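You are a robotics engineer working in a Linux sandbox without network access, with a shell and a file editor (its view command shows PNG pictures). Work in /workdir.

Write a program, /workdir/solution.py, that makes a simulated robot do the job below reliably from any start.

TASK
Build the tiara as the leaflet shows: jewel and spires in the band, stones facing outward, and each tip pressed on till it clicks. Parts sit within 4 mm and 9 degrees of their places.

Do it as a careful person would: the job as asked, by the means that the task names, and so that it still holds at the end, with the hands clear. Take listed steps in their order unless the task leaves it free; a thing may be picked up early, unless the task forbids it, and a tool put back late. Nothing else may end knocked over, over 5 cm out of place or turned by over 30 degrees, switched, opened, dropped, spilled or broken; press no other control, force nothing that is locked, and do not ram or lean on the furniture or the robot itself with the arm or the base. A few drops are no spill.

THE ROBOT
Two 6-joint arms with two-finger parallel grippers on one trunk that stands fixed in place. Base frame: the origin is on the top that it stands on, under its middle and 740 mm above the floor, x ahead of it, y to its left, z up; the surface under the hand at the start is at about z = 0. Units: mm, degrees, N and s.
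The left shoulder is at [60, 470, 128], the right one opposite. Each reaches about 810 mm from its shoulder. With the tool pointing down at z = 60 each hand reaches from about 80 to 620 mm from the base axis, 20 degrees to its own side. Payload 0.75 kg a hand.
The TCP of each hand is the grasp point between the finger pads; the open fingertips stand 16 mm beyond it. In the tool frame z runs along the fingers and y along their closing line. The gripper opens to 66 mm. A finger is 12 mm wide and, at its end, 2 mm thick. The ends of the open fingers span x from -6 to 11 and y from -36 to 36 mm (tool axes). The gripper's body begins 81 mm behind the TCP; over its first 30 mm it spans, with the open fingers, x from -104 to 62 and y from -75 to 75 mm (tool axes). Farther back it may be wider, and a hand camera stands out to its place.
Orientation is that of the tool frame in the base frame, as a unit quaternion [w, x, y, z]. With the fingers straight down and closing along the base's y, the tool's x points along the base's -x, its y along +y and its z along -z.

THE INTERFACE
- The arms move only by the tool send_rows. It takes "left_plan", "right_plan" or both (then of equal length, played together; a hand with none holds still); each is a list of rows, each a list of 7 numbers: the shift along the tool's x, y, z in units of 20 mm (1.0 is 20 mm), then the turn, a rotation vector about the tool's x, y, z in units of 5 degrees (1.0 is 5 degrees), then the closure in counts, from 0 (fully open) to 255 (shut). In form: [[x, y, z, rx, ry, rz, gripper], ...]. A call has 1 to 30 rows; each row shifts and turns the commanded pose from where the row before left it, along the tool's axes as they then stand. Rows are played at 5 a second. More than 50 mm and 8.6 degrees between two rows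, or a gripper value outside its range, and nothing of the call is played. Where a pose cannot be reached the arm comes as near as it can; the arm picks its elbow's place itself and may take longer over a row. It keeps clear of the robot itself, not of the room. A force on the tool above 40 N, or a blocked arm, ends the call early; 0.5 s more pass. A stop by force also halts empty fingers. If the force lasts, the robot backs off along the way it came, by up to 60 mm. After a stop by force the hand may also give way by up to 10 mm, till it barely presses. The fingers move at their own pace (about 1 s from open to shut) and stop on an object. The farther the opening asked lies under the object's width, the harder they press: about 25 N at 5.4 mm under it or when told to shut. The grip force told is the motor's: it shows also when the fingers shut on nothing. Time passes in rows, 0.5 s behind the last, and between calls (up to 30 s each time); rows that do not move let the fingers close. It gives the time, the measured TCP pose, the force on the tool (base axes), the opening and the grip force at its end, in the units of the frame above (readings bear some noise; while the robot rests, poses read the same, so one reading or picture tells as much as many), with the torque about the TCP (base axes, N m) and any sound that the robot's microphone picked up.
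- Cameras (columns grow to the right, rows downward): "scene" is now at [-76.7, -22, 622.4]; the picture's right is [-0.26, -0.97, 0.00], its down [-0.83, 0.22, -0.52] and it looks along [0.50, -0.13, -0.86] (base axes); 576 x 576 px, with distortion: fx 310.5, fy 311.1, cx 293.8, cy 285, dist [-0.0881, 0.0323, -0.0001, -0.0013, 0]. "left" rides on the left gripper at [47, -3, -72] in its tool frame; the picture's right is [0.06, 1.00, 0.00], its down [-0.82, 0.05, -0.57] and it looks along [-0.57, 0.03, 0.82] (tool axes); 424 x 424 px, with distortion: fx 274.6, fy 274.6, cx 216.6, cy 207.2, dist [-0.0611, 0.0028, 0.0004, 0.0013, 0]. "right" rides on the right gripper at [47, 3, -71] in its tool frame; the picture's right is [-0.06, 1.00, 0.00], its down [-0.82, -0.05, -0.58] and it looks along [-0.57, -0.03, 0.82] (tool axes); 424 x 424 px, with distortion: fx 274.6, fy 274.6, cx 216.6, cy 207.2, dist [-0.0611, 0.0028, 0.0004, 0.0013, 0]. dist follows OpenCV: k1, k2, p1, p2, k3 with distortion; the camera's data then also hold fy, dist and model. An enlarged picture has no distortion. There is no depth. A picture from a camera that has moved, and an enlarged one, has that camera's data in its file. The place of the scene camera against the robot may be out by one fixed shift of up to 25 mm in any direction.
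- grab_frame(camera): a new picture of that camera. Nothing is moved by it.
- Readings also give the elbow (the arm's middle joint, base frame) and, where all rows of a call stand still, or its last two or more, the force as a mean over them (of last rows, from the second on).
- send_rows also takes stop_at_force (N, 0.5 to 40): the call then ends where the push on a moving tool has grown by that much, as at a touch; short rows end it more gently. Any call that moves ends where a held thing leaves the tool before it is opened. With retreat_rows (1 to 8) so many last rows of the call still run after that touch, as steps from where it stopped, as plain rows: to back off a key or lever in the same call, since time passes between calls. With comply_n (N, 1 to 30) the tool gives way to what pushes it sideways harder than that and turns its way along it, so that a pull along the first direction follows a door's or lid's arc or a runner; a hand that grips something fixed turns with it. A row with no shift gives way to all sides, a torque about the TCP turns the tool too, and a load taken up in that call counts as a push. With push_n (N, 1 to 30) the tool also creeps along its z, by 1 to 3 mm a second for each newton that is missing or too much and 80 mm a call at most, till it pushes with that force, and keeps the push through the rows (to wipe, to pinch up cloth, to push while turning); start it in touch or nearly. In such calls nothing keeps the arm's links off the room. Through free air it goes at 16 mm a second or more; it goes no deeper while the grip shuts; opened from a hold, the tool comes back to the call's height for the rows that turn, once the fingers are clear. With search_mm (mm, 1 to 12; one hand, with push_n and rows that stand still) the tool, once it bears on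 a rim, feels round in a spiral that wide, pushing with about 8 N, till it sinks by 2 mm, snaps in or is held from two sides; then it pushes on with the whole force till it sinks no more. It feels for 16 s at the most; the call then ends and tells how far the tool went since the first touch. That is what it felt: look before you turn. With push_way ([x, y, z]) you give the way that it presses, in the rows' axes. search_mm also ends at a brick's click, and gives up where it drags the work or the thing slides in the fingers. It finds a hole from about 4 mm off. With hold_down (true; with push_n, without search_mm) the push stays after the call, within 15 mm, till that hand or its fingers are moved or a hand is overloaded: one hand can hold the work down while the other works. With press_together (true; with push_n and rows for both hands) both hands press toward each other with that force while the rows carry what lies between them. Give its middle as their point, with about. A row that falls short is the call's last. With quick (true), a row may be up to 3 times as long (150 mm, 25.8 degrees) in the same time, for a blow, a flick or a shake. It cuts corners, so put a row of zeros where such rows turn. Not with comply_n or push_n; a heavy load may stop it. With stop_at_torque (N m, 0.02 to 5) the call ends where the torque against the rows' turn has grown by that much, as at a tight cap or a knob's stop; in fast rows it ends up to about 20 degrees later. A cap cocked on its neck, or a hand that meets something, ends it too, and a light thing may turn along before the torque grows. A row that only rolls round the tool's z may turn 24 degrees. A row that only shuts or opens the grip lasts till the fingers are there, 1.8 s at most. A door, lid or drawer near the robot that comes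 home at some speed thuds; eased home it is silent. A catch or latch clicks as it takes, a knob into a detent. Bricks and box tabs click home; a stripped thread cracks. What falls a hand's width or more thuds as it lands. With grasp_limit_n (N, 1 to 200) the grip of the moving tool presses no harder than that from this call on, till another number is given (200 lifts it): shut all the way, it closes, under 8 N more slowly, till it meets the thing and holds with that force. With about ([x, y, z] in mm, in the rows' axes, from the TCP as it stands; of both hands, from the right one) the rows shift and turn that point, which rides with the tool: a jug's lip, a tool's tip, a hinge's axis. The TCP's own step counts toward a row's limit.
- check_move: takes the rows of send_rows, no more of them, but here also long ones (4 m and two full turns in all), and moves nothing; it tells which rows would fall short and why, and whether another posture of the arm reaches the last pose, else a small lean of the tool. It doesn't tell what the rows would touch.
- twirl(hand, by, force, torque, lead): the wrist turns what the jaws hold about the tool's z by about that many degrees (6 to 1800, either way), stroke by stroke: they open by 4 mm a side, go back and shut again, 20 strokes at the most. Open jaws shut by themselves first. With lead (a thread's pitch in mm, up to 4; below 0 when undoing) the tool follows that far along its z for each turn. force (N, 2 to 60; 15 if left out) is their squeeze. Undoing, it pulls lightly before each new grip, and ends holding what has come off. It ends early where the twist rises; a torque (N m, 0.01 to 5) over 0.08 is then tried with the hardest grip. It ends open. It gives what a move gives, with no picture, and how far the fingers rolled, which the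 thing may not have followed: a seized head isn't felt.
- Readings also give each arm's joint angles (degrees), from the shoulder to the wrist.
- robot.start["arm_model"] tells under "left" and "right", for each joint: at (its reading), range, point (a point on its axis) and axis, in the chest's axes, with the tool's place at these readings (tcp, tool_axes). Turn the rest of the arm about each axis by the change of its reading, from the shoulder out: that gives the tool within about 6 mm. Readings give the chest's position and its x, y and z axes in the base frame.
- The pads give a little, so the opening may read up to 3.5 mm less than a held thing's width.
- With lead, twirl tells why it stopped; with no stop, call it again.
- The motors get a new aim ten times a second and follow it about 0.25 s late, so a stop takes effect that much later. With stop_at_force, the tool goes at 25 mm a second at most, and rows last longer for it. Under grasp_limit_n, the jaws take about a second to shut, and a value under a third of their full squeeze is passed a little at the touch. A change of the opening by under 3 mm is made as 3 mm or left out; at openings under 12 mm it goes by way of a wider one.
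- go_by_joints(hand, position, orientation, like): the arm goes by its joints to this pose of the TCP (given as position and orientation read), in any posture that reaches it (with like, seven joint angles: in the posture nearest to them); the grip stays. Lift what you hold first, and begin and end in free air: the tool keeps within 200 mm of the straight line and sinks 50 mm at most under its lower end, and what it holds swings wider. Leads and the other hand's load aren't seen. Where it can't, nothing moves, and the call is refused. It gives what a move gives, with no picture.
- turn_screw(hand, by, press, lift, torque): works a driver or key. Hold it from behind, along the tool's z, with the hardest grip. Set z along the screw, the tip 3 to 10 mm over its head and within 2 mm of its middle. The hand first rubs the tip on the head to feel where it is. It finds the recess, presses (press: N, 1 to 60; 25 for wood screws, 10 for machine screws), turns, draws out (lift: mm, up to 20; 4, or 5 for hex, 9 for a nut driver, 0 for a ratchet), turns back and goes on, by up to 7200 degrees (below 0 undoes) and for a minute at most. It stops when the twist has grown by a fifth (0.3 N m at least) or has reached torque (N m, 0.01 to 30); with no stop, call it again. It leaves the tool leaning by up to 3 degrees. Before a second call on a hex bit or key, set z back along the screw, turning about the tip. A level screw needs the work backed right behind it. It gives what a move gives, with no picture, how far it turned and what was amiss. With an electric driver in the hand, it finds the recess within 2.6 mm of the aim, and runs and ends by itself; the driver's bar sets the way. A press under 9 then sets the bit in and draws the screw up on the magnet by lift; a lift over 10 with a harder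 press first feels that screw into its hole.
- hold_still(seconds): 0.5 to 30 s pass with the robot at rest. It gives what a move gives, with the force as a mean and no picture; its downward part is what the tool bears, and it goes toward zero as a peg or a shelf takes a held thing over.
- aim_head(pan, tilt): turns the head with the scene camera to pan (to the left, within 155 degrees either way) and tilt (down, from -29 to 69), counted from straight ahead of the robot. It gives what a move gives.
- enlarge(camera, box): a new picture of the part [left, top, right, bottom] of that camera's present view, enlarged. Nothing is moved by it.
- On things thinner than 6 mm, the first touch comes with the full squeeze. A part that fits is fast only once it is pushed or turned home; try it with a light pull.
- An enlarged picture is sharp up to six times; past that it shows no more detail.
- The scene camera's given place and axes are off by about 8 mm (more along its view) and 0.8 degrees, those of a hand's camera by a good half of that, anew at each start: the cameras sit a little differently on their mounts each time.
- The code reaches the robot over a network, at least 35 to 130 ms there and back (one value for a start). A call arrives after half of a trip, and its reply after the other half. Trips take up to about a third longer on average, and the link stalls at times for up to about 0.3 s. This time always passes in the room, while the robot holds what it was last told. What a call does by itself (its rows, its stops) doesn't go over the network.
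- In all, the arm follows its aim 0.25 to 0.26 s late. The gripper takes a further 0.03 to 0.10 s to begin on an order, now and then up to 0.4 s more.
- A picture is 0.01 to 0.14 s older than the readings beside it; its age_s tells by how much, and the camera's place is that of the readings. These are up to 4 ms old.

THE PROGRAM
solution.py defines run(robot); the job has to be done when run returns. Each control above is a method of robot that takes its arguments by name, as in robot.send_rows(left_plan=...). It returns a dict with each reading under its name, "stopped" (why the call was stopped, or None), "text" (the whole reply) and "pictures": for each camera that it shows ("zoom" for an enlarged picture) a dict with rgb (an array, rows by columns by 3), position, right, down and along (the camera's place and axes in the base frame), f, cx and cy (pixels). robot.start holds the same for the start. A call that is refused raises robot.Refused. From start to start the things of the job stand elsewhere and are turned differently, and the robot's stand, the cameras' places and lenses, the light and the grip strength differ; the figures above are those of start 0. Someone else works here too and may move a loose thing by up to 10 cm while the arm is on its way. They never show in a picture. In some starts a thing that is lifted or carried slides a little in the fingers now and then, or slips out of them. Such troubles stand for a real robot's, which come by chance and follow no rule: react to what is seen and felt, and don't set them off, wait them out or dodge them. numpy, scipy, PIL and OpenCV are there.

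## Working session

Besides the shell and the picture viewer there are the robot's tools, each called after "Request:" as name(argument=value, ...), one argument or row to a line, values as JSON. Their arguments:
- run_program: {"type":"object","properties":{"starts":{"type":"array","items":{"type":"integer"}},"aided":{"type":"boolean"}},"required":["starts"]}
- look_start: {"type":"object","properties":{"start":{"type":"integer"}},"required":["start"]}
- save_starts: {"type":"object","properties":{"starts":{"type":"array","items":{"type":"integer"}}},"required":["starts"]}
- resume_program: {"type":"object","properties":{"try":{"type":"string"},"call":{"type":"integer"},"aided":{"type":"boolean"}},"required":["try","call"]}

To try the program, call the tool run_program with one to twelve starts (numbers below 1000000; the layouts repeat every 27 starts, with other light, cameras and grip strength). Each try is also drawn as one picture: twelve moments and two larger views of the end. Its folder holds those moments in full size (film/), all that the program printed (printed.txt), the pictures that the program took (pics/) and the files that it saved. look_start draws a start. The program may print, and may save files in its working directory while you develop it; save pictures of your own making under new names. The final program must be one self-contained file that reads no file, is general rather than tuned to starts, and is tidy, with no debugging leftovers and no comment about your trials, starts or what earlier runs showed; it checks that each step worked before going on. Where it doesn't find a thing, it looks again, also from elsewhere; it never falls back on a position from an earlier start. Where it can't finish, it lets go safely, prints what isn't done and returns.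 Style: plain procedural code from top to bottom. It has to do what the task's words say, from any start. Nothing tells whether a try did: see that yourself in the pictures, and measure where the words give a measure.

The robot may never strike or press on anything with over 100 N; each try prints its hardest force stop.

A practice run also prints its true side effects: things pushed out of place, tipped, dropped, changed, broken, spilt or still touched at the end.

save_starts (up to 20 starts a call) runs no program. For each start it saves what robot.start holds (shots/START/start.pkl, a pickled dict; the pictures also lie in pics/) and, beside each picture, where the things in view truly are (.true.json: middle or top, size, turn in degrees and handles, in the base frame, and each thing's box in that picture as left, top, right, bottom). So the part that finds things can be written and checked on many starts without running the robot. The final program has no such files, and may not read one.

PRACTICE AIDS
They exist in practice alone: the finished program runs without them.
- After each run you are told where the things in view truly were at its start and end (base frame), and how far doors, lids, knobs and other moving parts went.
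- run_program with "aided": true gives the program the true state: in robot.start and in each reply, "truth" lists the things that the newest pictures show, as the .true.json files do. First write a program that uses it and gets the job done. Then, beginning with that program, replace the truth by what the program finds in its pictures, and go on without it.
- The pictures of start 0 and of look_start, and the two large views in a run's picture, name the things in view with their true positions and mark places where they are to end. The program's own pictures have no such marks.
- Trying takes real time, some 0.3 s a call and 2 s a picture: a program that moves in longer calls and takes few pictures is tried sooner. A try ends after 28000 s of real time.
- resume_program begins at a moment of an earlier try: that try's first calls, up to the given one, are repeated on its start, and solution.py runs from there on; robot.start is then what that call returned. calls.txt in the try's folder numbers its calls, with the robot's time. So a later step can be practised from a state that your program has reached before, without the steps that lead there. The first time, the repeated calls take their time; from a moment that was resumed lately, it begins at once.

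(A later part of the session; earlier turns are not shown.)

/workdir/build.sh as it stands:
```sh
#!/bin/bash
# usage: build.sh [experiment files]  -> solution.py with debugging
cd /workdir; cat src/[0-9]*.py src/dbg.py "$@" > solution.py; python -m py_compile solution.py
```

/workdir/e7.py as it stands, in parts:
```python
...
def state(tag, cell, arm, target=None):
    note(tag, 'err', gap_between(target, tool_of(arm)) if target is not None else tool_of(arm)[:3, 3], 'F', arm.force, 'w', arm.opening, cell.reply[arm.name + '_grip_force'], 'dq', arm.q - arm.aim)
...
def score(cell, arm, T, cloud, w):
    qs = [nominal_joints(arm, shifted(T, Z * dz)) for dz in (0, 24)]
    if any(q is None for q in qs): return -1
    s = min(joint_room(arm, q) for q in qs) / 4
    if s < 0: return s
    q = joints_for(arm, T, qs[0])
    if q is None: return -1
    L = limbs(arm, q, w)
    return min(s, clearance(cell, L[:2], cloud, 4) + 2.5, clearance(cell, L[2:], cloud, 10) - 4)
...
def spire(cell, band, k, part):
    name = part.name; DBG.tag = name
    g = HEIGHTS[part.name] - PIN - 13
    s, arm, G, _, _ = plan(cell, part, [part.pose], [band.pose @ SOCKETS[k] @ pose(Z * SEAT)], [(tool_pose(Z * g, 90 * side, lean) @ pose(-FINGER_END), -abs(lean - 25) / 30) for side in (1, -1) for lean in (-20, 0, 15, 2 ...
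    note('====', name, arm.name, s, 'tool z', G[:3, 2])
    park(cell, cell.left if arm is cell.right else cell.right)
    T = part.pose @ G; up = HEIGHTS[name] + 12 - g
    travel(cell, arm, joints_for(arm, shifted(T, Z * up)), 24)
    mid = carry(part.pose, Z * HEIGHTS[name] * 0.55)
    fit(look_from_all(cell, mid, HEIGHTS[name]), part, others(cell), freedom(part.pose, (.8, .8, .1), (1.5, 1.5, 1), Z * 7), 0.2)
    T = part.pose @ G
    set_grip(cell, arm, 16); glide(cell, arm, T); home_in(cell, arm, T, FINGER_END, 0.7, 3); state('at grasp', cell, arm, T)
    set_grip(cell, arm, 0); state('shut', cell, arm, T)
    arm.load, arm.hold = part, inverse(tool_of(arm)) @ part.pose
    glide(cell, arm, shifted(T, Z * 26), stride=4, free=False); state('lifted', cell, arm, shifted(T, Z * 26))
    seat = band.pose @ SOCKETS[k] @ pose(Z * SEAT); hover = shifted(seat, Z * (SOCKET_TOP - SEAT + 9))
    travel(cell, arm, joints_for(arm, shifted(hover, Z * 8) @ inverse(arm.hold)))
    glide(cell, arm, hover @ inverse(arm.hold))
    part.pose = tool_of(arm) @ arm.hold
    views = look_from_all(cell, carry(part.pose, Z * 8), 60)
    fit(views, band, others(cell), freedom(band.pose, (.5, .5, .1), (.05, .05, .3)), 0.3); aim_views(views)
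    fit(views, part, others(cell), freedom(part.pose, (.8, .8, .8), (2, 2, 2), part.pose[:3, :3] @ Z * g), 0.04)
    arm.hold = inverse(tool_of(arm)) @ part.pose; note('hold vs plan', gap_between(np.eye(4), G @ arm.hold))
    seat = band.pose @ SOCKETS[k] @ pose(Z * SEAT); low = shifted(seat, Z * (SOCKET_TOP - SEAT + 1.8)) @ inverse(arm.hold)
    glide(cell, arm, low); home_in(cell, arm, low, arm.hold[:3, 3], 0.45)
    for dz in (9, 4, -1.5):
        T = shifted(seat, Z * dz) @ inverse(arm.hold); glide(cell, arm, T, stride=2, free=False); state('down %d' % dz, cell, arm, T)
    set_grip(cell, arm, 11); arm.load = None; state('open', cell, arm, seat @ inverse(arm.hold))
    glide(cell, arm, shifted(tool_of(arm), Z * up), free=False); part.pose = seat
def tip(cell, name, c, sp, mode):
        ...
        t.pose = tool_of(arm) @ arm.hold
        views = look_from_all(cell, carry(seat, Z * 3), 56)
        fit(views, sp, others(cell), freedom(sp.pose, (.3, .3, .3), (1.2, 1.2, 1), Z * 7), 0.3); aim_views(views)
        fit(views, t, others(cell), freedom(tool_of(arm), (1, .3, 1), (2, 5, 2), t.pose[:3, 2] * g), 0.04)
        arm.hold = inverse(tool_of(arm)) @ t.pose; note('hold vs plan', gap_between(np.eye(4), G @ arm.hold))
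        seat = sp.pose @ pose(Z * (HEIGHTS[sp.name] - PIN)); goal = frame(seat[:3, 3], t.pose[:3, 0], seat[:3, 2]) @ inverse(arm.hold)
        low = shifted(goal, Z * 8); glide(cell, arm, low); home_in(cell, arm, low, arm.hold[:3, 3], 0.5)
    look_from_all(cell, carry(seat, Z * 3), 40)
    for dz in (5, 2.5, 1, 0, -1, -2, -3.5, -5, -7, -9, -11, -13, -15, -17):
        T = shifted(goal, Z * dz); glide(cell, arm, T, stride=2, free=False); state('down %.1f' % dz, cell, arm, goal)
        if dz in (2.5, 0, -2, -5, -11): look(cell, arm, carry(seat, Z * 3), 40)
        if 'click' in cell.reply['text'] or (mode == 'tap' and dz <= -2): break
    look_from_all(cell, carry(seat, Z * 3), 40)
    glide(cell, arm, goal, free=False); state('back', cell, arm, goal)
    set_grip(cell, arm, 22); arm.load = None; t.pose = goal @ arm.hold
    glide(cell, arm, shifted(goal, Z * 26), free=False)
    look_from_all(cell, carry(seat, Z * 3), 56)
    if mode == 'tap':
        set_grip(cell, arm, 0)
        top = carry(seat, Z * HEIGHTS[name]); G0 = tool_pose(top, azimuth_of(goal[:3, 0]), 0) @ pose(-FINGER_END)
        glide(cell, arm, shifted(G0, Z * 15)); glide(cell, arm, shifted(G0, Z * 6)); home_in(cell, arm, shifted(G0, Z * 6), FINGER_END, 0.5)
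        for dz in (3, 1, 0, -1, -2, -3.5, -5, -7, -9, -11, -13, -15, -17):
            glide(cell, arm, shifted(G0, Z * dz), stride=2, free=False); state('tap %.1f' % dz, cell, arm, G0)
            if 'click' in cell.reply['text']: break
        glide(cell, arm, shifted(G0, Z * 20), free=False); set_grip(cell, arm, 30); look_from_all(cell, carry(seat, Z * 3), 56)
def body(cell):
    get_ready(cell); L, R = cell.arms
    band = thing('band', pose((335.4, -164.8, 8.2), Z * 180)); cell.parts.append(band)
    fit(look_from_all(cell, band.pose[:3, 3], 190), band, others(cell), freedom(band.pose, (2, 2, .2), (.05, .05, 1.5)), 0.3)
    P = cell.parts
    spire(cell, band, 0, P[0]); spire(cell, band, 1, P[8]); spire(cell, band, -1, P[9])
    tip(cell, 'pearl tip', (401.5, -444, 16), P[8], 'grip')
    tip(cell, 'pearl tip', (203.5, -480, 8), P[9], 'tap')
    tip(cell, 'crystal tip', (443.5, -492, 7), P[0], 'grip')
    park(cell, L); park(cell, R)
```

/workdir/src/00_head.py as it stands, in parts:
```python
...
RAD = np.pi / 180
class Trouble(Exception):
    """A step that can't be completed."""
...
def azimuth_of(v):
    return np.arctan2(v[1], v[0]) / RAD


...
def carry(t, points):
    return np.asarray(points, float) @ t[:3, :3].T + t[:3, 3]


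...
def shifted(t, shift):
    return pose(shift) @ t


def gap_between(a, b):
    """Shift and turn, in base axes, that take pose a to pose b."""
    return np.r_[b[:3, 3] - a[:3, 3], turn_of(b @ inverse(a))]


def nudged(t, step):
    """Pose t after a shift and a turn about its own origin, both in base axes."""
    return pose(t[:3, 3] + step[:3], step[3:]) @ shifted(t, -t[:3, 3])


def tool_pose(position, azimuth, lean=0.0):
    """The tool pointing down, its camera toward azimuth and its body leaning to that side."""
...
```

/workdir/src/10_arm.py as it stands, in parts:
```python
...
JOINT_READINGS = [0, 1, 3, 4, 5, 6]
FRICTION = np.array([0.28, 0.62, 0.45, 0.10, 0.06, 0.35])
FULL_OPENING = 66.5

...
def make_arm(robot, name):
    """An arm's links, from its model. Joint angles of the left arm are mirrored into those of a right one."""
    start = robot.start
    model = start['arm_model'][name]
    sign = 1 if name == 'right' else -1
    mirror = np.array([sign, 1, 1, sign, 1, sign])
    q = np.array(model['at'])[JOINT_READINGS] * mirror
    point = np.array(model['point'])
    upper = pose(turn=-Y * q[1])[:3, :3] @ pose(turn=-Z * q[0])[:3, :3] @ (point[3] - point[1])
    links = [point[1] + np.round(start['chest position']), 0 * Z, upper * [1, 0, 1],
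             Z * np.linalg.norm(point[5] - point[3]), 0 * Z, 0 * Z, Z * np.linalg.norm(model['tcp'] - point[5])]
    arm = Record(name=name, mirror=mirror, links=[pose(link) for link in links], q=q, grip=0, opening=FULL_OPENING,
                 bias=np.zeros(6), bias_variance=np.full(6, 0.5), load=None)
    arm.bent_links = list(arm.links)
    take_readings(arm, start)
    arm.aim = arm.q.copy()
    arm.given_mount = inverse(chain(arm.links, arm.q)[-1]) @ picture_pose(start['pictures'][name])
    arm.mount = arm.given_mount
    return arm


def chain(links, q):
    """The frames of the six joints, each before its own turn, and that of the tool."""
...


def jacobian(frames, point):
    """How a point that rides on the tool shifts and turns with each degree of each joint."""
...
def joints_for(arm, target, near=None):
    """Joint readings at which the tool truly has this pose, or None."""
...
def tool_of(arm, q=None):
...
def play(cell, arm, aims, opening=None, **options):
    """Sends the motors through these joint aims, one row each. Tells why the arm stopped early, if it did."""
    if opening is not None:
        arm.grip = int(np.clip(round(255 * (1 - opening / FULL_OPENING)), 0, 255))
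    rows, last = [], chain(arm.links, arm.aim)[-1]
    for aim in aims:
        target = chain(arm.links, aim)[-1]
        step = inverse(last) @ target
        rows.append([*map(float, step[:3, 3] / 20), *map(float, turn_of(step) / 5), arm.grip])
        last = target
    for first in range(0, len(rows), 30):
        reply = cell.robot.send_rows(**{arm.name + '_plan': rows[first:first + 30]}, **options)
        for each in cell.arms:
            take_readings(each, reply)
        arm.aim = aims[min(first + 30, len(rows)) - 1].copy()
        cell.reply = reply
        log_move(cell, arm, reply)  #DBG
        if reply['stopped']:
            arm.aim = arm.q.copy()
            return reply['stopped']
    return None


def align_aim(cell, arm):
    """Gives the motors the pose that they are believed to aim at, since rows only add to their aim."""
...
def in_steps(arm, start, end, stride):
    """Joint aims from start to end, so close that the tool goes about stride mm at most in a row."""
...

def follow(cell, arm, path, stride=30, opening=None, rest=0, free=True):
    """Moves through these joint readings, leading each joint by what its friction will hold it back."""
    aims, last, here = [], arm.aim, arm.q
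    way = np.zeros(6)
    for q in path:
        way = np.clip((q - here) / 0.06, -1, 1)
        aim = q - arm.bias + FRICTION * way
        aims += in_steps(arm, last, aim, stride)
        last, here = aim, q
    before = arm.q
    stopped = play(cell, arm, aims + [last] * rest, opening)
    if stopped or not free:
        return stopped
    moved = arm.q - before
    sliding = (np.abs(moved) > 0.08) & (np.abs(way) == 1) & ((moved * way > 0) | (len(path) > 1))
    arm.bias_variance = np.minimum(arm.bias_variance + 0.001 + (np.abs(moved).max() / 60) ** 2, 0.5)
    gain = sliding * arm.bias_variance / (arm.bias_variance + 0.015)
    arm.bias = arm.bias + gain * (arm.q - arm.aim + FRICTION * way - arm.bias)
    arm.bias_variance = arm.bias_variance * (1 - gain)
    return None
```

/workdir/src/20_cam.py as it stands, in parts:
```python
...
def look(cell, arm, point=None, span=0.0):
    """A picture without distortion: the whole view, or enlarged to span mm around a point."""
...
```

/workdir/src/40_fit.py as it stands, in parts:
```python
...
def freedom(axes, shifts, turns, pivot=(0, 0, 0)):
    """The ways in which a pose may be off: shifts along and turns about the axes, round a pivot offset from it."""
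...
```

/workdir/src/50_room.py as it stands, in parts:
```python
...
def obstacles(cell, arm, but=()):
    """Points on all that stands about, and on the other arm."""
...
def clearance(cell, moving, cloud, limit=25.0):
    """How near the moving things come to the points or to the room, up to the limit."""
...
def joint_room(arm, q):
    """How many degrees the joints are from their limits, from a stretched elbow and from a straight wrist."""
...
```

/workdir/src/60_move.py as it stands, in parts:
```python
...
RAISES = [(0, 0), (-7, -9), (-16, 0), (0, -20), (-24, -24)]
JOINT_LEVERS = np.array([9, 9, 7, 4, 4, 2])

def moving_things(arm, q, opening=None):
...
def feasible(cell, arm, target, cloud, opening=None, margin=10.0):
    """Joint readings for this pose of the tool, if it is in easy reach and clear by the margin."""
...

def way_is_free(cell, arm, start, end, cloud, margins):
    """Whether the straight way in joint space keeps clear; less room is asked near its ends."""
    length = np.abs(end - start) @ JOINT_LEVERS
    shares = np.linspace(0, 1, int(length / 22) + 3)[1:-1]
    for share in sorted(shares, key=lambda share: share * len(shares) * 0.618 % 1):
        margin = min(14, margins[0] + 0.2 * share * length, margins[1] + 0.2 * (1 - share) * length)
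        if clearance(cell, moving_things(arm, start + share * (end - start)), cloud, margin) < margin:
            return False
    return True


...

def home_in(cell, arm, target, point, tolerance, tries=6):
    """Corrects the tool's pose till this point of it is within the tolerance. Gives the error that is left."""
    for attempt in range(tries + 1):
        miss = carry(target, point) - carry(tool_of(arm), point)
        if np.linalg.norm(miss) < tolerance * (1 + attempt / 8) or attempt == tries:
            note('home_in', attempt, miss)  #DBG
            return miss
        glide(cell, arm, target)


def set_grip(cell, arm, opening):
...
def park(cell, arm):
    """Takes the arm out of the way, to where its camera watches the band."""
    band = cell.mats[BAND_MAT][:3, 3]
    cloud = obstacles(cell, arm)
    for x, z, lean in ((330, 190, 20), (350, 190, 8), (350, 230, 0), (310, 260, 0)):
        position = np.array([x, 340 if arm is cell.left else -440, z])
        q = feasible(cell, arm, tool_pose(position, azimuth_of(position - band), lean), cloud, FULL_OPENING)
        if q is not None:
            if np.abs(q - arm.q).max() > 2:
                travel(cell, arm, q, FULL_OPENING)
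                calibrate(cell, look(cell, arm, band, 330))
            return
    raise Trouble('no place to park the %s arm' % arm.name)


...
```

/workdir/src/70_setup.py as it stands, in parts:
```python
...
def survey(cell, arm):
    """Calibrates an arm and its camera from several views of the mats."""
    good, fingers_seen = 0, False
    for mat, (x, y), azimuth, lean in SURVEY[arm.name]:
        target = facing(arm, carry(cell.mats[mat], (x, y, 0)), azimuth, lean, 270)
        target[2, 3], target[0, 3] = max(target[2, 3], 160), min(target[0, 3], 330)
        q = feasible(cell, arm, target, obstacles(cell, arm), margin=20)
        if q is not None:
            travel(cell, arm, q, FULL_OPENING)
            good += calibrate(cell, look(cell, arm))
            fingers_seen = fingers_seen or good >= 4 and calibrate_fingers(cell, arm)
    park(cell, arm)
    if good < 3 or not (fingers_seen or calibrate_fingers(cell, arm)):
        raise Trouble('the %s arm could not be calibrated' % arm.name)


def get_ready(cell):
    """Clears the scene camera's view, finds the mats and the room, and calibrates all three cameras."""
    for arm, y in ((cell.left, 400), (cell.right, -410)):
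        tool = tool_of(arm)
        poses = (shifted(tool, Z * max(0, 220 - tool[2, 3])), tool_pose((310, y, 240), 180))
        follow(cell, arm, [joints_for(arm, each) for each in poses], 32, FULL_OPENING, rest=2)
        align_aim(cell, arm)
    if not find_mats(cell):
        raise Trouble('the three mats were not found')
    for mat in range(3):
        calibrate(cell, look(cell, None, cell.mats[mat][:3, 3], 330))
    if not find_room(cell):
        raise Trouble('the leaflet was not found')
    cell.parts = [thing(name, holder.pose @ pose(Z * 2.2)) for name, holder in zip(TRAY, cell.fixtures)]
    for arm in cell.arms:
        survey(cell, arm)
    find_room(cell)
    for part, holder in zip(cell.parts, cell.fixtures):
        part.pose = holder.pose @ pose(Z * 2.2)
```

```bash
cd /workdir; python - <<'E'
p='src/10_arm.py'; s=open(p).read()
s=s.replace("FRICTION = np.array([0.28, 0.62, 0.45, 0.10, 0.06, 0.35])\n","""COMPLIANCE = np.array([0, 0.105, 0.105, 0.6, 0.37, 0])      # degrees for each N m
FRICTION = np.array([0.27, 0.21, 0.15, 0.11, 0.10, 0.29])   # degrees, without load
LOAD_FRICTION = np.array([0, 0.05, 0.05, 0.12, 0.08, 0])    # degrees for each N m
""")
s=s.replace("bias=np.zeros(6), bias_variance=np.full(6, 0.5), load=None)","bias=np.full(6, 0.06), bias_variance=np.full(6, 0.02), load=None)")
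a=s.index('def follow(')
s=s[:a]+'''def aim_for(arm, q, way, push):
    """The aim at which the soft joints come to rest at q, going this way and pushing down with this force."""
    frames = chain(arm.links, q)
    elbow, wrist, hand, finger = (-jacobian(frames, point)[2] / RAD / 1000 for point in (
        frames[2][:3, 3], frames[4][:3, 3], *carry(frames[6], [-115 * Z, 12 * Z])))
    torque = 11.3 * elbow * [1, 1, 1, 0, 0, 0] + 4.5 * wrist + 12 * hand - push * finger
    way = np.clip(way + push * finger * 4, -1, 1) if push else way
    return q - arm.bias - COMPLIANCE * torque + (FRICTION + LOAD_FRICTION * np.abs(torque)) * way


def follow(cell, arm, path, strides=30, opening=None, free=True, push=0.0):
    """Moves through these joint readings. In free air it learns from where the joints come to rest."""
    aims, last, here = [], arm.aim, arm.q
    for q, stride in zip(path, np.broadcast_to(strides, len(path))):
        way = np.clip((q - here) / 0.06, -1, 1)
        aim = aim_for(arm, q, way, push)
        aims += in_steps(arm, last, aim, stride) + [aim] * int(stride > 15)
        last, here = aim, q
    if play(cell, arm, aims + [last], opening):
        align_aim(cell, arm)
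        raise Trouble('the %s arm met something' % arm.name)
    arm.bias_variance = np.minimum(arm.bias_variance + 0.0005 + len(aims) * 0.0002, 0.02)
    if free:
        gain = (np.abs(way) == 1) * arm.bias_variance / (arm.bias_variance + 0.02)
        arm.bias = np.clip(arm.bias + gain * (arm.q - here), -0.6, 0.7)
        arm.bias_variance = arm.bias_variance * (1 - gain)
'''
s=s.replace('''        if reply['stopped']:
            arm.aim = arm.q.copy()
            return reply['stopped']''','''        if reply['stopped']:
            arm.aim = aim_for(arm, arm.q, 0, 0)
            return reply['stopped']''')
open(p,'w').write(s)

p='src/60_move.py'; s=open(p).read()
a=s.index('def way_is_free('); b=s.index('def home_in(')
s=s[:a]+'''def way_is_free(cell, arm, start, end, cloud, margin):
    """Whether the straight way in joint space keeps clear by the margin."""
    shares = np.linspace(0, 1, int(np.abs(end - start) @ JOINT_LEVERS / 22) + 3)[1:-1]
    return all(clearance(cell, moving_things(arm, start + share * (end - start)), cloud, margin) >= margin
               for share in sorted(shares, key=lambda share: share * len(shares) * 0.618 % 1))


def way_up(cell, arm, q, cloud):
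    """Joint readings straight up from q till the arm is well clear, and the room that it has there."""
    path, room = [], []
    while q is not None and len(path) < 8 and max(room, default=0) < ROOM:
        path.append(q)
        room.append(clearance(cell, moving_things(arm, q), cloud, ROOM))
        q = joints_for(arm, shifted(tool_of(arm, q), Z * 15), q)
        q = q if q is not None and joint_room(arm, q) > -8 else None
    return path[:np.argmax(room) + 1], max(room)


def route(cell, arm, start, goal, cloud, margin):
    """Joint readings that lead from start to goal, raising the arm on the way as far as need be."""
    if way_is_free(cell, arm, start, goal, cloud, margin):
        return [goal]
    lifted = [joints_for(arm, shifted(tool_of(arm, q), Z * rise), q) for q in (start, goal) for rise in (0, 35, 75, 125)]
    vias = [q + [0, shoulder, elbow, 0, 0, 0] for q in lifted if q is not None for shoulder, elbow in RAISES]
    nodes = [start, goal] + [q for q in vias if joint_room(arm, q) > -8
                             and clearance(cell, moving_things(arm, q), cloud, ROOM) >= ROOM]
    lengths = np.abs(np.array(nodes)[:, None] - nodes) @ JOINT_LEVERS + 40
    checked = set()
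    while True:
        following = dijkstra(lengths, indices=1, return_predecessors=True)[1]
        if following[0] < 0:
            raise Trouble('no free way for the %s arm' % arm.name)
        path = [0]
        while path[-1] != 1:
            i, j = path[-1], following[path[-1]]
            if (i, j) not in checked and not way_is_free(cell, arm, nodes[i], nodes[j], cloud, margin):
                lengths[i, j] = lengths[j, i] = 0
                break
            checked.add((i, j))
            path.append(j)
        else:
            return [nodes[i] for i in path[1:]]


def travel(cell, arm, target, opening=None):
    """Takes the tool straight up till it is clear, over by a free way, and straight down to the target."""
    goal = joints_for(arm, target)
    if goal is None:
        raise Trouble('the %s arm is at the end of its reach' % arm.name)
    cloud = obstacles(cell, arm)
    up, room_here = way_up(cell, arm, arm.q, cloud)
    if opening is not None and abs(opening - arm.opening) > 3:
        if len(up) > 1:
            follow(cell, arm, up[1:], 8)
        set_grip(cell, arm, opening)
        up, room_here = way_up(cell, arm, arm.q, cloud)
    down, room_there = way_up(cell, arm, goal, cloud)
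    over = route(cell, arm, up[-1], down[-1], cloud, min(room_here, room_there) - 3)
    follow(cell, arm, up[1:] + over + down[-2::-1], [8] * len(up[1:]) + [32] * len(over) + [8] * len(down[1:]))


def glide(cell, arm, target, stride=5.0, free=True, push=0.0):
    """Takes the tool along a straight line to the target."""
    path, here, q = [], tool_of(arm), arm.q
    gap = gap_between(here, target)
    for share in np.linspace(0, 1, int(np.abs(gap).max() / 15) + 2)[1:]:
        q = joints_for(arm, nudged(here, gap * share), q)
        if q is None:
            raise Trouble('the %s arm is at the end of its reach' % arm.name)
        path.append(q)
    follow(cell, arm, path, stride, free=free, push=push)


'''+s[b:]
s=s.replace("JOINT_LEVERS =","ROOM = 14.0\nJOINT_LEVERS =")
s=s.replace('''        q = feasible(cell, arm, tool_pose(position, azimuth_of(position - band), lean), cloud, FULL_OPENING)
''','''        target = tool_pose(position, azimuth_of(position - band), lean)
        q = feasible(cell, arm, target, cloud, FULL_OPENING)
''').replace("travel(cell, arm, q, FULL_OPENING)","travel(cell, arm, target, FULL_OPENING)")
open(p,'w').write(s)
p='src/70_setup.py'; s=open(p).read()
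s=s.replace("32, FULL_OPENING, rest=2)","32, FULL_OPENING, free=False)")
s=s.replace('''        q = feasible(cell, arm, target, obstacles(cell, arm), margin=20)
        if q is not None:
            travel(cell, arm, q, FULL_OPENING)''','''        if feasible(cell, arm, target, obstacles(cell, arm), margin=20) is not None:
            travel(cell, arm, target)''')
open(p,'w').write(s)

p='e7.py'; s=open(p).read()
import re
s=re.sub(r"travel\(cell, arm, joints_for\(arm, (.*)\), (\d+)\)\n", r"travel(cell, arm, \1, \2)\n", s)
s=re.sub(r"travel\(cell, arm, joints_for\(arm, (.*)\)\)\n", r"travel(cell, arm, \1)\n", s)
s=s.replace('''    for dz in (5, 2.5, 1, 0, -1, -2, -3.5, -5, -7, -9, -11, -13, -15, -17):
        T = shifted(goal, Z * dz); glide(cell, arm, T, stride=2, free=False); state('down %.1f' % dz, cell, arm, goal)
        if dz in (2.5, 0, -2, -5, -11): look(cell, arm, carry(seat, Z * 3), 40)
        if 'click' in cell.reply['text'] or (mode == 'tap' and dz <= -2): break
''','''    for dz, F in ((5, 0), (2.5, 0), (0, 0), (0, 3), (0, 6), (0, 9), (0, 12), (0, 15), (0, 18), (0, 22), (0, 26)):
        T = shifted(goal, Z * dz); glide(cell, arm, T, stride=2, free=False, push=F); state('down %.1f %d' % (dz, F), cell, arm, goal)
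        if F in (0, 6, 12, 18): look(cell, arm, carry(seat, Z * 3), 40)
        if 'click' in cell.reply['text'] or (mode == 'tap'): 
            if dz == 0: break
''')
s=s.replace('''        for dz in (3, 1, 0, -1, -2, -3.5, -5, -7, -9, -11, -13, -15, -17):
            glide(cell, arm, shifted(G0, Z * dz), stride=2, free=False); state('tap %.1f' % dz, cell, arm, G0)
''','''        for dz, F in ((2.5, 0), (0, 0), (0, 3), (0, 6), (0, 9), (0, 12), (0, 15), (0, 18), (0, 22), (0, 26)):
            glide(cell, arm, shifted(G0, Z * dz), stride=2, free=False, push=F); state('tap %.1f %d' % (dz, F), cell, arm, G0)
''')
s=s.replace("s = min(joint_room(arm, q) for q in qs) / 4","s = min(joint_room(arm, q) for q in qs) / 8")
s=s.replace("spire(cell, band, 1, P[8]); spire(cell, band, -1, P[9])","spire(cell, band, 1, P[9]); spire(cell, band, -1, P[8])").replace("(401.5, -444, 16), P[8]","(401.5, -444, 16), P[9]").replace("(203.5, -480, 8), P[9]","(203.5, -480, 8), P[8]")
s=s.replace("freedom(part.pose, (.8, .8, .1), (1.5, 1.5, 1), Z * 7), 0.2)","freedom(part.pose, (1.5, 1.5, .1), (1.5, 1.5, 1), Z * 7), 0.2)")
open(p,'w').write(s)
E
grep -n "travel(" e7.py; ./build.sh e7.py
```

```text
50:    travel(cell, arm, shifted(T, Z * up), 24)
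59:    travel(cell, arm, shifted(hover, Z * 8) @ inverse(arm.hold))
84:    travel(cell, arm, shifted(T, Z * 30), 30)
93:    travel(cell, arm, shifted(seat @ spin[j], Z * 24) @ inverse(arm.hold))
```

Request:
run_program(
  starts=[17],
)

```text
start 17: the program ran to its end; ended at 435 s after 354 calls; force stops 0; side effects: none; picture: runs/014_start17/film.png
truly, at the start (base frame, mm): tiara band middle [319.0, -165.0, 17.0], turned -90.0 degrees; front jewel middle [286.0, 74.0, 29.0], turned -91.0 degrees; shortest spire middle [287.0, -20.0, 33.0], turned -91.0 degrees; short spire middle [355.0, -21.0, 38.0], turned -91.0 degrees; medium spire middle [357.0, 73.0, 42.0], turned -91.0 degrees; tall spire middle [425.0, 71.0, 47.0], turned -91.0 degrees; tallest spire middle [292.0, 121.0, 53.0], turned -91.0 degrees; tall spire middle [426.0, 118.0, 47.0], turned -91.0 degrees; medium spire middle [356.0, 26.0, 42.0], turned -91.0 degrees; short spire middle [288.0, 27.0, 38.0], turned -91.0 degrees; shortest spire middle [358.0, 120.0, 33.0], turned -91.0 degrees; crystal tip middle [427.0, -273.0, 9.0], turned 66.0 degrees; pearl tip middle [199.0, -480.0, 8.0], turned 107.0 degrees; crystal tip middle [439.0, -492.0, 7.0], turned -146.0 degrees; pearl tip middle [397.0, -444.0, 16.0], turned 67.0 degrees; crystal tip middle [474.0, -168.0, 7.0], turned 45.0 degrees
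truly, at the end (base frame, mm): tiara band middle [319.0, -165.0, 17.0], turned -90.0 degrees; front jewel middle [284.0, 72.0, 29.0], turned -91.0 degrees; shortest spire middle [286.0, -22.0, 33.0], turned -91.0 degrees; short spire middle [354.0, -23.0, 38.0], turned -91.0 degrees; medium spire middle [355.0, 71.0, 42.0], turned -91.0 degrees; tall spire middle [263.0, -191.0, 50.0], turned -68.0 degrees; tallest spire middle [258.0, -164.0, 56.0], turned -90.0 degrees; tall spire middle [263.0, -138.0, 50.0], turned -112.0 degrees; medium spire middle [355.0, 24.0, 42.0], turned -91.0 degrees; short spire middle [287.0, 25.0, 38.0], turned -91.0 degrees; shortest spire middle [356.0, 118.0, 33.0], turned -91.0 degrees; crystal tip middle [427.0, -273.0, 9.0], turned 66.0 degrees; pearl tip middle [199.0, -482.0, 8.0], turned 107.0 degrees; crystal tip middle [484.0, -565.0, 7.0], turned -62.0 degrees; pearl tip middle [263.0, -191.0, 89.0], turned -75.0 degrees; crystal tip middle [474.0, -168.0, 7.0], turned 45.0 degrees
```

```bash
cd /workdir; cat runs/014_start17/notes.txt | sed 's/  */ /g' | cut -c1-190 | tail -n +22 | grep -v " cal "
```

```text
[45 v26] fit 2 band views [23, 24, 25] n [537, 568, 575] score 0.49 moved [-0. 0.25 0.09 0.01 0.01 -0.04] slack 0.37
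[45 v26] ==== tallest spire right 2.793270992528927 tool z [ 0. -0.42 -0.91]
[50 v29] fit 3 tallest spire views [26, 27, 28] n [427, 426, 214] score 0.59 moved [-0.29 -0.1 -0.07 0.15 2.39 -3.07] slack 0.33
[55 v29] home_in 3 [0.14 0.03 1.1 ]
[55 v29] at grasp err [-0.18 -0.02 -1.1 -0.01 -0.16 -0.05] F [3.5 5.7 1.2] w 16.2 0.1 dq [-0.1 1.16 0.47 -0.49 -0.1 0.04]
[56 v29] shut err [-0.45 -0.02 -1.2 -0.03 -0.13 -0.03] F [3.2 5.9 1.8] w 2.9 32.5 dq [-0.09 1.16 0.48 -0.48 -0.08 0.04]
[57 v29] lifted err [ 0.05 -1.12 -4.42 -0.39 0.12 0.36] F [ -6.9 -15.6 -4.6] w 2.9 33.0 dq [ 0.14 0.9 1.21 0.04 -0.06 -0.67]
[62 v32] fit 4 band views [29, 30, 31] n [472, 459, 463] score 0.59 moved [ 0.08 -0.1 -0.02 0.01 0.01 0.05] slack 0.30
[62 v32] fit 5 tallest spire views [29, 30, 31] n [429, 281, 425] score 0.64 moved [-0.2 0.52 -0.39 0.2 0.03 0.01] slack 0.03
[62 v32] hold vs plan [ 0. -0.6 0.84 -0.22 -0.16 0.04]
[65 v32] home_in 2 [0.03 0.32 0.23]
[66 v32] down 9 err [ 0.19 0.85 1.16 0.38 -0.22 -0.12] F [ 0.8 -0.4 4. ] w 2.9 32.6 dq [-0.23 0.13 0.04 -0.2 -0.1 0.19]
[67 v32] down 4 err [-0.54 1.04 0.48 0.12 0.15 0.07] F [0.8 1.5 4.2] w 2.9 32.9 dq [ 0.25 0.37 -0.18 -0.2 0.35 0.19]
[68 v32] down -1 err [ 0.41 1.03 2. 0.38 0.2 -0.07] F [-0.5 0.5 9.8] w 2.9 32.7 dq [ 0.07 0.25 -0.3 0.09 0.5 -0.02]
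[69 v32] open err [ 0.89 -0.14 -1.51 0.06 0.08 -0.32] F [0. 1.8 4.2] w 10.8 0.1 dq [ 0.09 0.37 -0.08 -0.33 0.18 0.38]
[70 v32] ==== tall spire right 2.4173627098145443 tool z [ 0. -0.71 -0.71]
[76 v35] fit 6 tall spire views [32, 33, 34] n [362, 332, 301] score 0.56 moved [-1.29 -0.69 -0.06 0.01 -0.05 0.62] slack 0.59
[79 v35] home_in 1 [-0.48 0.33 0.07]
[79 v35] at grasp err [ 0.46 -0.31 -0.06 -0.07 0.09 -0.3 ] F [-1.7 -3.3 2. ] w 15.8 0.1 dq [-0.26 0.7 -0.04 -0.8 0.17 0.79]
[80 v35] shut err [-0.65 -0.11 -1.24 -0.11 0.34 -0.03] F [-5.6 -5. 2.4] w 2.9 33.1 dq [-0.25 0.84 -0.11 -0.58 0.46 0.59]
[81 v35] lifted err [-0.12 0.26 -1.51 -0.04 0.18 0.11] F [ 0.1 -0.6 -6. ] w 2.9 32.9 dq [-0.07 2.58 0.61 -0.2 0.17 -0.18]
[86 v38] fit 7 band views [35, 36, 37] n [499, 496, 483] score 0.59 moved [-0.04 0.21 0.01 0.01 0.03 -0.04] slack 0.36
[86 v38] fit 8 tall spire views [35, 36, 37] n [336, 174, 403] score 0.55 moved [-1.09 0.37 -0.15 0.24 0.57 -0.45] slack 0.01
[86 v38] hold vs plan [-0.17 -1.01 1.1 -0.56 -0.1 -0.42]
[92 v38] home_in 5 [ 0. -0.33 -0.35]
[93 v38] down 9 err [ 0.16 0.24 1.98 0.36 -0.42 -0.27] F [1.1 0.7 3.4] w 2.9 33.0 dq [ 0.05 -0.12 0.27 -0.29 -0.38 0.19]
[94 v38] down 4 err [-0.29 0.25 0.35 0.23 -0.03 -0.15] F [-2.3 -1.7 2.1] w 2.9 33.2 dq [-0.14 0.26 0.21 -0.29 -0.22 0.18]
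[95 v38] down -1 err [ 0.28 0.43 2.13 0.3 -0.1 0.19] F [ 0.2 -1.2 7.9] w 2.9 32.7 dq [-0.17 0.21 -0.15 -0.57 0.21 0.28]
[96 v38] open err [ 0.98 0.88 -0.24 0.37 -0.21 -0.3 ] F [1.3 0.1 3.8] w 10.8 0.0 dq [-0.14 0.24 0.05 -0.17 -0.29 0.18]
[97 v38] ==== tall spire left 2.3819312520138847 tool z [-0. 0.71 -0.71]
[106 v42] fit 9 tall spire views [39, 40, 41] n [278, 365, 367] score 0.54 moved [-2.26 -1.94 -0.02 0.04 -0.01 0.7 ] slack 0.38
[110 v42] home_in 2 [ 0.32 -0.1 0.76]
[110 v42] at grasp err [-0.31 0.06 -0.74 0.17 -0.11 -0.27] F [ 1. -1.2 -4.2] w 15.5 0.0 dq [-0.23 1.81 0.69 0.29 0.13 -0.27]
[111 v42] shut err [ 0.36 0.08 -0.33 0.16 -0.26 -0.16] F [ 3.2 -1.2 0.9] w 2.9 33.2 dq [-0.22 1.77 0.67 0.28 -0.01 -0.27]
[112 v42] lifted err [-0.73 0.11 0.15 -0.05 0.2 0.09] F [ 0.2 -0.8 -5.5] w 2.9 32.9 dq [-0.12 1.65 1.02 0.04 -0.05 0.11]
[117 v45] fit 10 band views [42, 43, 44] n [382, 414, 428] score 0.57 moved [-0.3 -0.17 0.05 0.01 0.02 -0.05] slack 0.48
[117 v45] fit 11 tall spire views [42, 43, 44] n [191, 306, 384] score 0.57 moved [ 0.46 -0.32 -0.24 -0.15 0.01 0.38] slack 0.01
[117 v45] hold vs plan [ 0.11 0.4 0.11 0.31 -0.22 0.54]
[124 v45] home_in 6 [-0.23 -0.58 0.91]
[125 v45] down 9 err [-0.17 0.79 0.1 -0.26 0.17 -0.08] F [-1. 3.4 2.4] w 2.9 33.0 dq [0.15 0.47 0.35 0.23 0.17 0. ]
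[126 v45] down 4 err [ 0.19 0.48 2.06 -0.11 0.17 0.02] F [-5.4 10.1 1. ] w 2.9 33.4 dq [ 0.27 0.46 0.73 0.29 0.48 -0.47]
[127 v45] down -1 err [-0.04 -0.24 2.09 -0.6 -0.06 0.17] F [0.8 1.1 3.4] w 2.9 32.9 dq [ 0.2 0.26 0.46 0.16 -0.29 -0.01]
[128 v45] open err [-0.98 0.72 -1.6 -0.2 0.03 -0.14] F [-3.2 5. 1.2] w 10.8 0.0 dq [ 0.18 0.42 0.44 0.37 0.07 -0.01]
[135 v48] tip pearl tip 0.547411563001162 [ 401.63 -443.24 8. ] [-0. 0. 1.]
[135 v48] ==== pearl tip 6.119175492279423 tool z [-0.42 -0. -0.91] x [ 0.91 0. -0.42] 7
[141 v51] fit 25 pearl tip views [48, 49, 50] n [103, 121, 147] score 0.61 moved [ 0.29 -0.51 0.03 0.01 0.01 -0. ] slack 0.57
[143 v51] home_in 0 [ 0.18 -0.27 -0.02]
[144 v51] at grasp err [ 0.16 0.3 0.52 0.08 -0.05 0.02] F [0.5 1.7 4.4] w 24.1 0.1 dq [ 0.07 0.18 0.09 0.34 -0.18 -0.41]
[146 v52] shut err [-0.03 0.12 -0.32 -0.02 -0. -0.09] F [-0.5 -0.8 3.4] w 12.6 33.3 dq [ 0.09 0.33 0.11 0.25 -0.19 -0.21]
[148 v53] lifted err [-0.73 0.31 -1.07 0.01 0.53 -0.12] F [-0.8 1.2 -5.9] w 12.6 32.8 dq [ 0.03 1.68 0.64 0.26 -0.09 0.04]
[154 v56] fit 26 tall spire views [53, 54, 55] n [195, 254, 340] score 0.60 moved [-0.27 0.16 0.74 -0.29 -0.32 0.79] slack 0.38
[154 v56] fit 27 pearl tip views [53, 54, 55] n [108, 107, 87] score 0.52 moved [ 0.46 -1.01 0.09 -0.91 -0.52 0.36] slack 0.01
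[154 v56] hold vs plan [ 0.98 -0.24 0.41 -0.13 -1.06 0.45]
[157 v56] home_in 2 [-0.3 -0.01 0.1 ]
[160 v59] fit 28 tall spire views [56, 57, 58] n [189, 217, 320] score 0.59 moved [-0.4 0.15 0.25 0.05 0.14 -1.22] slack 0.41
[160 v59] fit 29 pearl tip views [56, 57, 58] n [104, 109, 72] score 0.50 moved [0.01 0.44 0.35 0.72 0.72 0.15] slack 0.01
[160 v59] hold vs plan [ 0.63 0.04 0.75 -0.27 -0.06 0.6 ]
[163 v59] home_in 2 [ 0.3 -0.37 -0.05]
[167 v62] down 5.0 0 err [ 0.9 0.29 7.2 0.13 -0.2 -0.25] F [0.7 1. 4.3] w 12.6 33.2 dq [ 0.12 0.02 -0.13 -0.49 0.19 0.49]
[169 v63] down 2.5 0 err [ 1.45 1.46 6.02 0.51 -0.27 -0.31] F [ 0.9 -0.6 7.6] w 12.6 32.5 dq [-0.38 -0.05 -0.25 -0.19 0.13 0.34]
[171 v64] down 0.0 0 err [ 1.88 2.54 5.33 0.94 -0.59 -0.22] F [-0.7 -1.6 8.5] w 12.6 32.4 dq [-0.43 -0.28 -0.3 0.33 -0.03 0.1 ]
[173 v65] down 0.0 3 err [ 1.81 1.58 4.21 0.56 -0.51 -0.07] F [-0.9 -2.2 9.3] w 12.6 33.0 dq [-0.41 -0.18 -0.38 0.11 -0.02 -0.38]
[174 v65] down 0.0 6 err [ 1.73 1.5 4.19 0.54 -0.5 -0.07] F [ 2.1 -0.4 8.8] w 12.6 33.1 dq [-0.35 -0.24 -0.41 0.24 0.19 -0.17]
[176 v66] down 0.0 9 err [ 1.63 1.49 4. 0.52 -0.47 -0.06] F [ 0.5 -0.2 11.1] w 12.6 33.2 dq [-0.35 -0.27 -0.44 0.42 0.23 -0.17]
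[177 v66] down 0.0 12 err [ 1.78 1.21 3.16 0.42 -0.45 -0.07] F [-0.7 -1.6 11.8] w 12.6 32.8 dq [-0.33 -0.22 -0.45 0.52 0.19 -0.17]
[179 v67] down 0.0 15 err [ 1.69 1.04 3.05 0.39 -0.43 -0.07] F [-0.1 -1.5 11.8] w 12.6 32.5 dq [-0.4 -0.28 -0.47 0.69 0.24 -0.17]
[180 v67] TEXT heard: snap
[180 v67] down 0.0 18 err [ 1.04 0.73 0.51 -0.05 -0.75 0.36] F [1.7 0.2 9.8] w 12.6 32.5 dq [-0.12 -0.18 -0.38 0.33 -0.08 -0.17]
[182 v68] down 0.0 22 err [ 0.3 0.64 0.48 -0.12 -0.58 0.36] F [-2.3 -0.1 11.5] w 12.6 33.2 dq [ 0.47 -0.36 -0.51 0.57 0.08 -0.07]
[183 v68] down 0.0 26 err [ 1.12 0.72 0.58 0.09 -0.65 0.25] F [ 1.3 3.9 16.3] w 12.6 33.1 dq [ 0.32 -0.57 -0.65 0.99 -0.01 0.1 ]
[187 v71] back err [ 0.4 0.08 0.51 0.06 0.16 -0.31] F [-0.1 0.5 5.1] w 12.6 33.5 dq [ 0.06 0.25 -0. -0.29 -0.03 -0.18]
[198 v77] tip pearl tip 0.4177241621446402 [ 204.15 -478.99 0.02] [-0. -0. 1.]
[198 v77] ==== pearl tip 2.715793803575899 tool z [-0.42 -0. -0.91] x [ 0.91 0. -0.42] 0
[204 v80] fit 43 pearl tip views [77, 78, 79] n [149, 132, 78] score 0.49 moved [ 0.33 -0.55 0.02 0.01 -0. -0. ] slack 0.27
[209 v80] home_in 3 [-0.25 -0.46 -3.47]
[210 v80] at grasp err [ 1.07 0.1 11.67 -0.19 0.25 -0.29] F [2.3 1.8 3.6] w 23.8 0.1 dq [-0.11 -2.38 -1.87 0.97 4.11 -1.38]
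[212 v81] shut err [ 0.62 -0.38 11.72 -0.24 0.05 -0. ] F [2. 0.7 6.4] w 0.0 25.9 dq [-0. -2.67 -1.62 0.76 3.97 -1.38]
[214 v82] lifted err [-0.01 -0.56 10.03 -0.27 0.16 -0.33] F [-0.9 0.4 -4.6] w 0.0 25.8 dq [-0. -1.29 -1.02 0.37 3.25 -0.35]
[219 v85] fit 44 tall spire views [82, 83, 84] n [343, 357, 9] score 0.53 moved [-0.16 -0.04 0.38 0.25 0.32 -1.32] slack 0.59
[219 v85] fit 45 pearl tip views [82, 83, 84] n [146, 110, 0] score 0.09 moved [-0.89 0.27 -1.14 0.3 1.09 -0.02] slack 0.00
[219 v85] hold vs plan [ 1.08 0.08 -12.86 0.21 -1.35 -0.02]
[226 v85] home_in 6 [-1.49 -1.32 -6.3 ]
[229 v88] fit 46 tall spire views [85, 86, 87] n [359, 339, 0] score 0.52 moved [-0.09 0.16 0.34 -0.05 -0.05 0.03] slack 0.46
[229 v88] fit 47 pearl tip views [85, 86, 87] n [147, 113, 0] score 0.15 moved [ 2.79 -0.91 0.52 0.72 -1.02 0.07] slack 0.01
[229 v88] hold vs plan [ -1.85 -0.14 -12.4 -0.85 -0.68 0.05]
[236 v88] home_in 6 [-1.22 0.75 -5.92]
[240 v91] down 5.0 0 err [ 2.79 1.88 13.57 0.06 -0.54 -0.13] F [0.8 1.4 3.2] w 0.0 25.3 dq [-0.94 -0.26 -1.89 0.21 2.04 -1.29]
[242 v92] down 2.5 0 err [ 2.22 1.5 11.52 0.11 -0.41 -0.1 ] F [0.8 0.5 3.1] w 0.0 26.0 dq [-0.95 -0.42 -1.81 0.04 2.07 -1.4 ]
[244 v93] down 0.0 0 err [ 1.98 1.46 9.28 0.06 -0.38 -0.14] F [1.4 0.1 2.9] w 0.0 25.8 dq [-0.92 -0.43 -1.85 0.08 2.2 -1.41]
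[249 v97] back err [ 2. 1.62 8.81 0.13 -0.36 -0.08] F [0. 1.2 4. ] w 0.0 25.7 dq [-0.91 -0.42 -1.78 0.09 2.03 -1.41]
[263 v100] home_in 6 [-0.75 -1.38 -7.87]
[264 v100] tap 2.5 0 err [ 1.51 1.83 11.53 0.07 -0.02 -0.04] F [0.4 0.3 2.8] w 0.0 26.0 dq [-0.86 -0.18 -2.1 -0.01 2.48 -0.49]
[265 v100] tap 0.0 0 err [ 1.4 2.13 9.9 0.15 -0.08 -0. ] F [1.5 1. 4.6] w 0.0 26.0 dq [-0.84 -0.28 -2.15 -0.09 2.52 -0.27]
[266 v100] tap 0.0 3 err [ 1.05 1. 7.72 -0.01 -0. -0.03] F [1.3 2. 3.5] w 0.0 25.7 dq [-0.71 -0.3 -1.8 -0.11 2.28 -0.27]
[267 v100] tap 0.0 6 err [ 0.97 1.01 7.48 0.02 -0.01 -0.02] F [0.8 2.1 3. ] w 0.0 26.1 dq [-0.85 -0.38 -1.78 -0.14 2.2 -0.27]
[268 v100] tap 0.0 9 err [-0.02 -0.34 5.39 -0.68 0.42 0. ] F [-2.6 -4. 0.2] w 0.0 25.9 dq [-0.79 -0.11 -1.87 -0.14 2.74 -0.27]
[269 v100] tap 0.0 12 err [ 0.46 -0.03 4.8 -0.61 0.46 -0.09] F [-0.2 0.7 1.4] w 0.0 26.0 dq [-0.77 -0.07 -1.94 -0.09 2.63 -0.27]
[270 v100] tap 0.0 15 err [ 0.49 0.01 4.68 -0.57 0.44 -0.09] F [-0.7 -0.6 3.4] w 0.0 25.9 dq [-0.96 -0.14 -1.95 0.05 2.57 -0.27]
[271 v100] tap 0.0 18 err [ 0.5 0.2 4.11 -0.49 0.39 -0.08] F [0.8 2.3 2.6] w 0.0 25.6 dq [-0.95 -0.2 -1.93 0.06 2.37 -0.27]
[272 v100] tap 0.0 22 err [-0.08 -0.75 2.56 -0.97 0.63 -0.14] F [ 0.5 -0.8 2.3] w 0.0 25.8 dq [-0.92 -0.14 -2.09 -0. 2.68 -0.17]
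[273 v100] tap 0.0 26 err [-0.87 -2.09 0.31 -1.5 0.99 -0.16] F [-1.8 -2.8 1. ] w 0.0 25.9 dq [-0.9 -0.11 -2.17 -0.07 2.97 0.19]
[283 v106] tip crystal tip 0.30069209832535837 [ 450.8 -486.73 6.91] [-0.87 -0.5 -0. ]
[283 v106] ==== crystal tip 1.4468282977029023 tool z [-0.84 -0. -0.54] x [ 0.54 0. -0.84] 8
[289 v109] fit 61 crystal tip views [106, 107, 108] n [228, 182, 190] score 0.04 moved [-0.21 0.84 0. -0. 0. 0.28] slack 0.02
[294 v109] home_in 3 [ 0.78 1.41 -7.57]
[295 v109] at grasp err [ 0.63 -2.65 8.63 -0.24 0.29 -0.97] F [ 1.7 -0.3 4.3] w 24.1 0.0 dq [-0.07 -1.93 -1.12 -4.79 1.3 5.97]
[297 v110] shut err [-0.36 -2.28 7.64 -0.26 0.25 -0.94] F [ 0.8 -0.1 2.2] w 0.0 25.8 dq [-0.06 -1.92 -0.83 -4.29 1.11 5.37]
[299 v111] lifted err [-1.15 -1.19 7.97 -0.13 0.32 -0.62] F [-2.1 0.5 -6. ] w 0.0 25.8 dq [-0.26 -0.88 -0.23 -3.56 1.51 4.16]
[305 v114] fit 62 tallest spire views [111, 112, 113] n [127, 170, 411] score 0.60 moved [ 0.17 0.32 0.77 -0.49 -0.38 1.06] slack 0.47
[305 v114] fit 63 crystal tip views [111, 112, 113] n [193, 101, 172] score 0.07 moved [-0.31 -0.58 -2.64 -4.39 -0.2 0.12] slack 0.01
[305 v114] hold vs plan [-7.13 -0.52 -4.17 -1.04 -4.27 -0.02]
[312 v114] home_in 6 [-3.4 -1.78 -7.59]
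[315 v117] fit 64 tallest spire views [114, 115, 116] n [133, 156, 423] score 0.61 moved [-0.1 0.22 0.23 0.21 0.05 -0.02] slack 0.40
[315 v117] fit 65 crystal tip views [114, 115, 116] n [193, 96, 171] score 0.11 moved [-0.05 -0.37 1.75 -3.6 0.09 -0.2 ] slack 0.00
[315 v117] hold vs plan [-6.94 -0.72 -2.4 -2.86 -7.38 -0.25]
[322 v117] home_in 6 [-3.26 -1.85 -7.07]
[326 v120] down 5.0 0 err [ 2.95 1.8 12.99 0.01 0.21 -0.45] F [0.1 0.7 3.4] w 0.0 26.1 dq [-0.4 -1.18 -1.49 -1.27 1.03 2.88]
[328 v121] down 2.5 0 err [ 3.03 1.95 11.19 0.12 0.33 -0.38] F [1.1 1.3 4.9] w 0.0 25.6 dq [-0.38 -1.16 -1.6 -1.24 1.23 2.95]
[330 v122] down 0.0 0 err [ 4.44 2.22 7.69 0. 0.35 -0.64] F [3.2 0. 1.7] w 0.0 26.0 dq [-0.49 -0.97 -1.69 -1.17 1.01 3.02]
[332 v123] down 0.0 3 err [ 2.97 0.84 4.8 -0.58 0.3 -0.48] F [-0.7 -0.2 2.2] w 0.0 26.0 dq [-0.63 -1.01 -1.42 -1.1 0.81 3.02]
[333 v123] down 0.0 6 err [ 2.6 0.3 4.1 -0.75 0.27 -0.38] F [-0.2 1. 0.3] w 0.0 25.9 dq [-0.48 -1.07 -1.4 -1.06 0.92 3.02]
[335 v124] down 0.0 9 err [ 2.46 -0.08 3.49 -0.91 0.18 -0.3 ] F [-0.5 0.7 2.6] w 0.0 25.9 dq [-0.53 -1.12 -1.42 -0.96 1.02 3.02]
[336 v124] down 0.0 12 err [ 2.38 -0.36 2.9 -1. 0.04 -0.23] F [1.8 1.2 3.6] w 0.0 25.7 dq [-0.52 -1.17 -1.42 -0.78 1.11 2.92]
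[338 v125] down 0.0 15 err [ 2.64 -1.31 0.84 -1.37 -0.34 -0.02] F [ 0.1 -0.6 1.5] w 0.0 25.7 dq [-0.55 -1.12 -1.48 -0.96 1.03 2.72]
[339 v125] down 0.0 18 err [ 2.17 -1.7 0.01 -1.52 -0.31 0. ] F [1.6 1.4 2.4] w 0.0 25.6 dq [-0.66 -1.15 -1.41 -0.77 1.13 2.72]
[341 v126] down 0.0 22 err [ 1.84 -2.92 -2.26 -2. -0.46 0.03] F [3.3 1.7 1.7] w 0.0 25.0 dq [-0.67 -1.24 -1.36 -0.78 1.03 2.72]
[342 v126] down 0.0 26 err [ 1.18 -4.23 -4.92 -2.55 -0.6 0.06] F [1.2 0.6 2.3] w 0.0 25.7 dq [-0.8 -1.42 -1.23 -0.82 0.87 2.72]
[346 v129] back err [-0.06 0.13 3.89 -0.28 1.08 -0.4 ] F [-4.1 -1.7 -2. ] w 0.0 25.7 dq [-0.8 -0.84 -0.81 -1.25 0.82 2.72]
real 299 s
```

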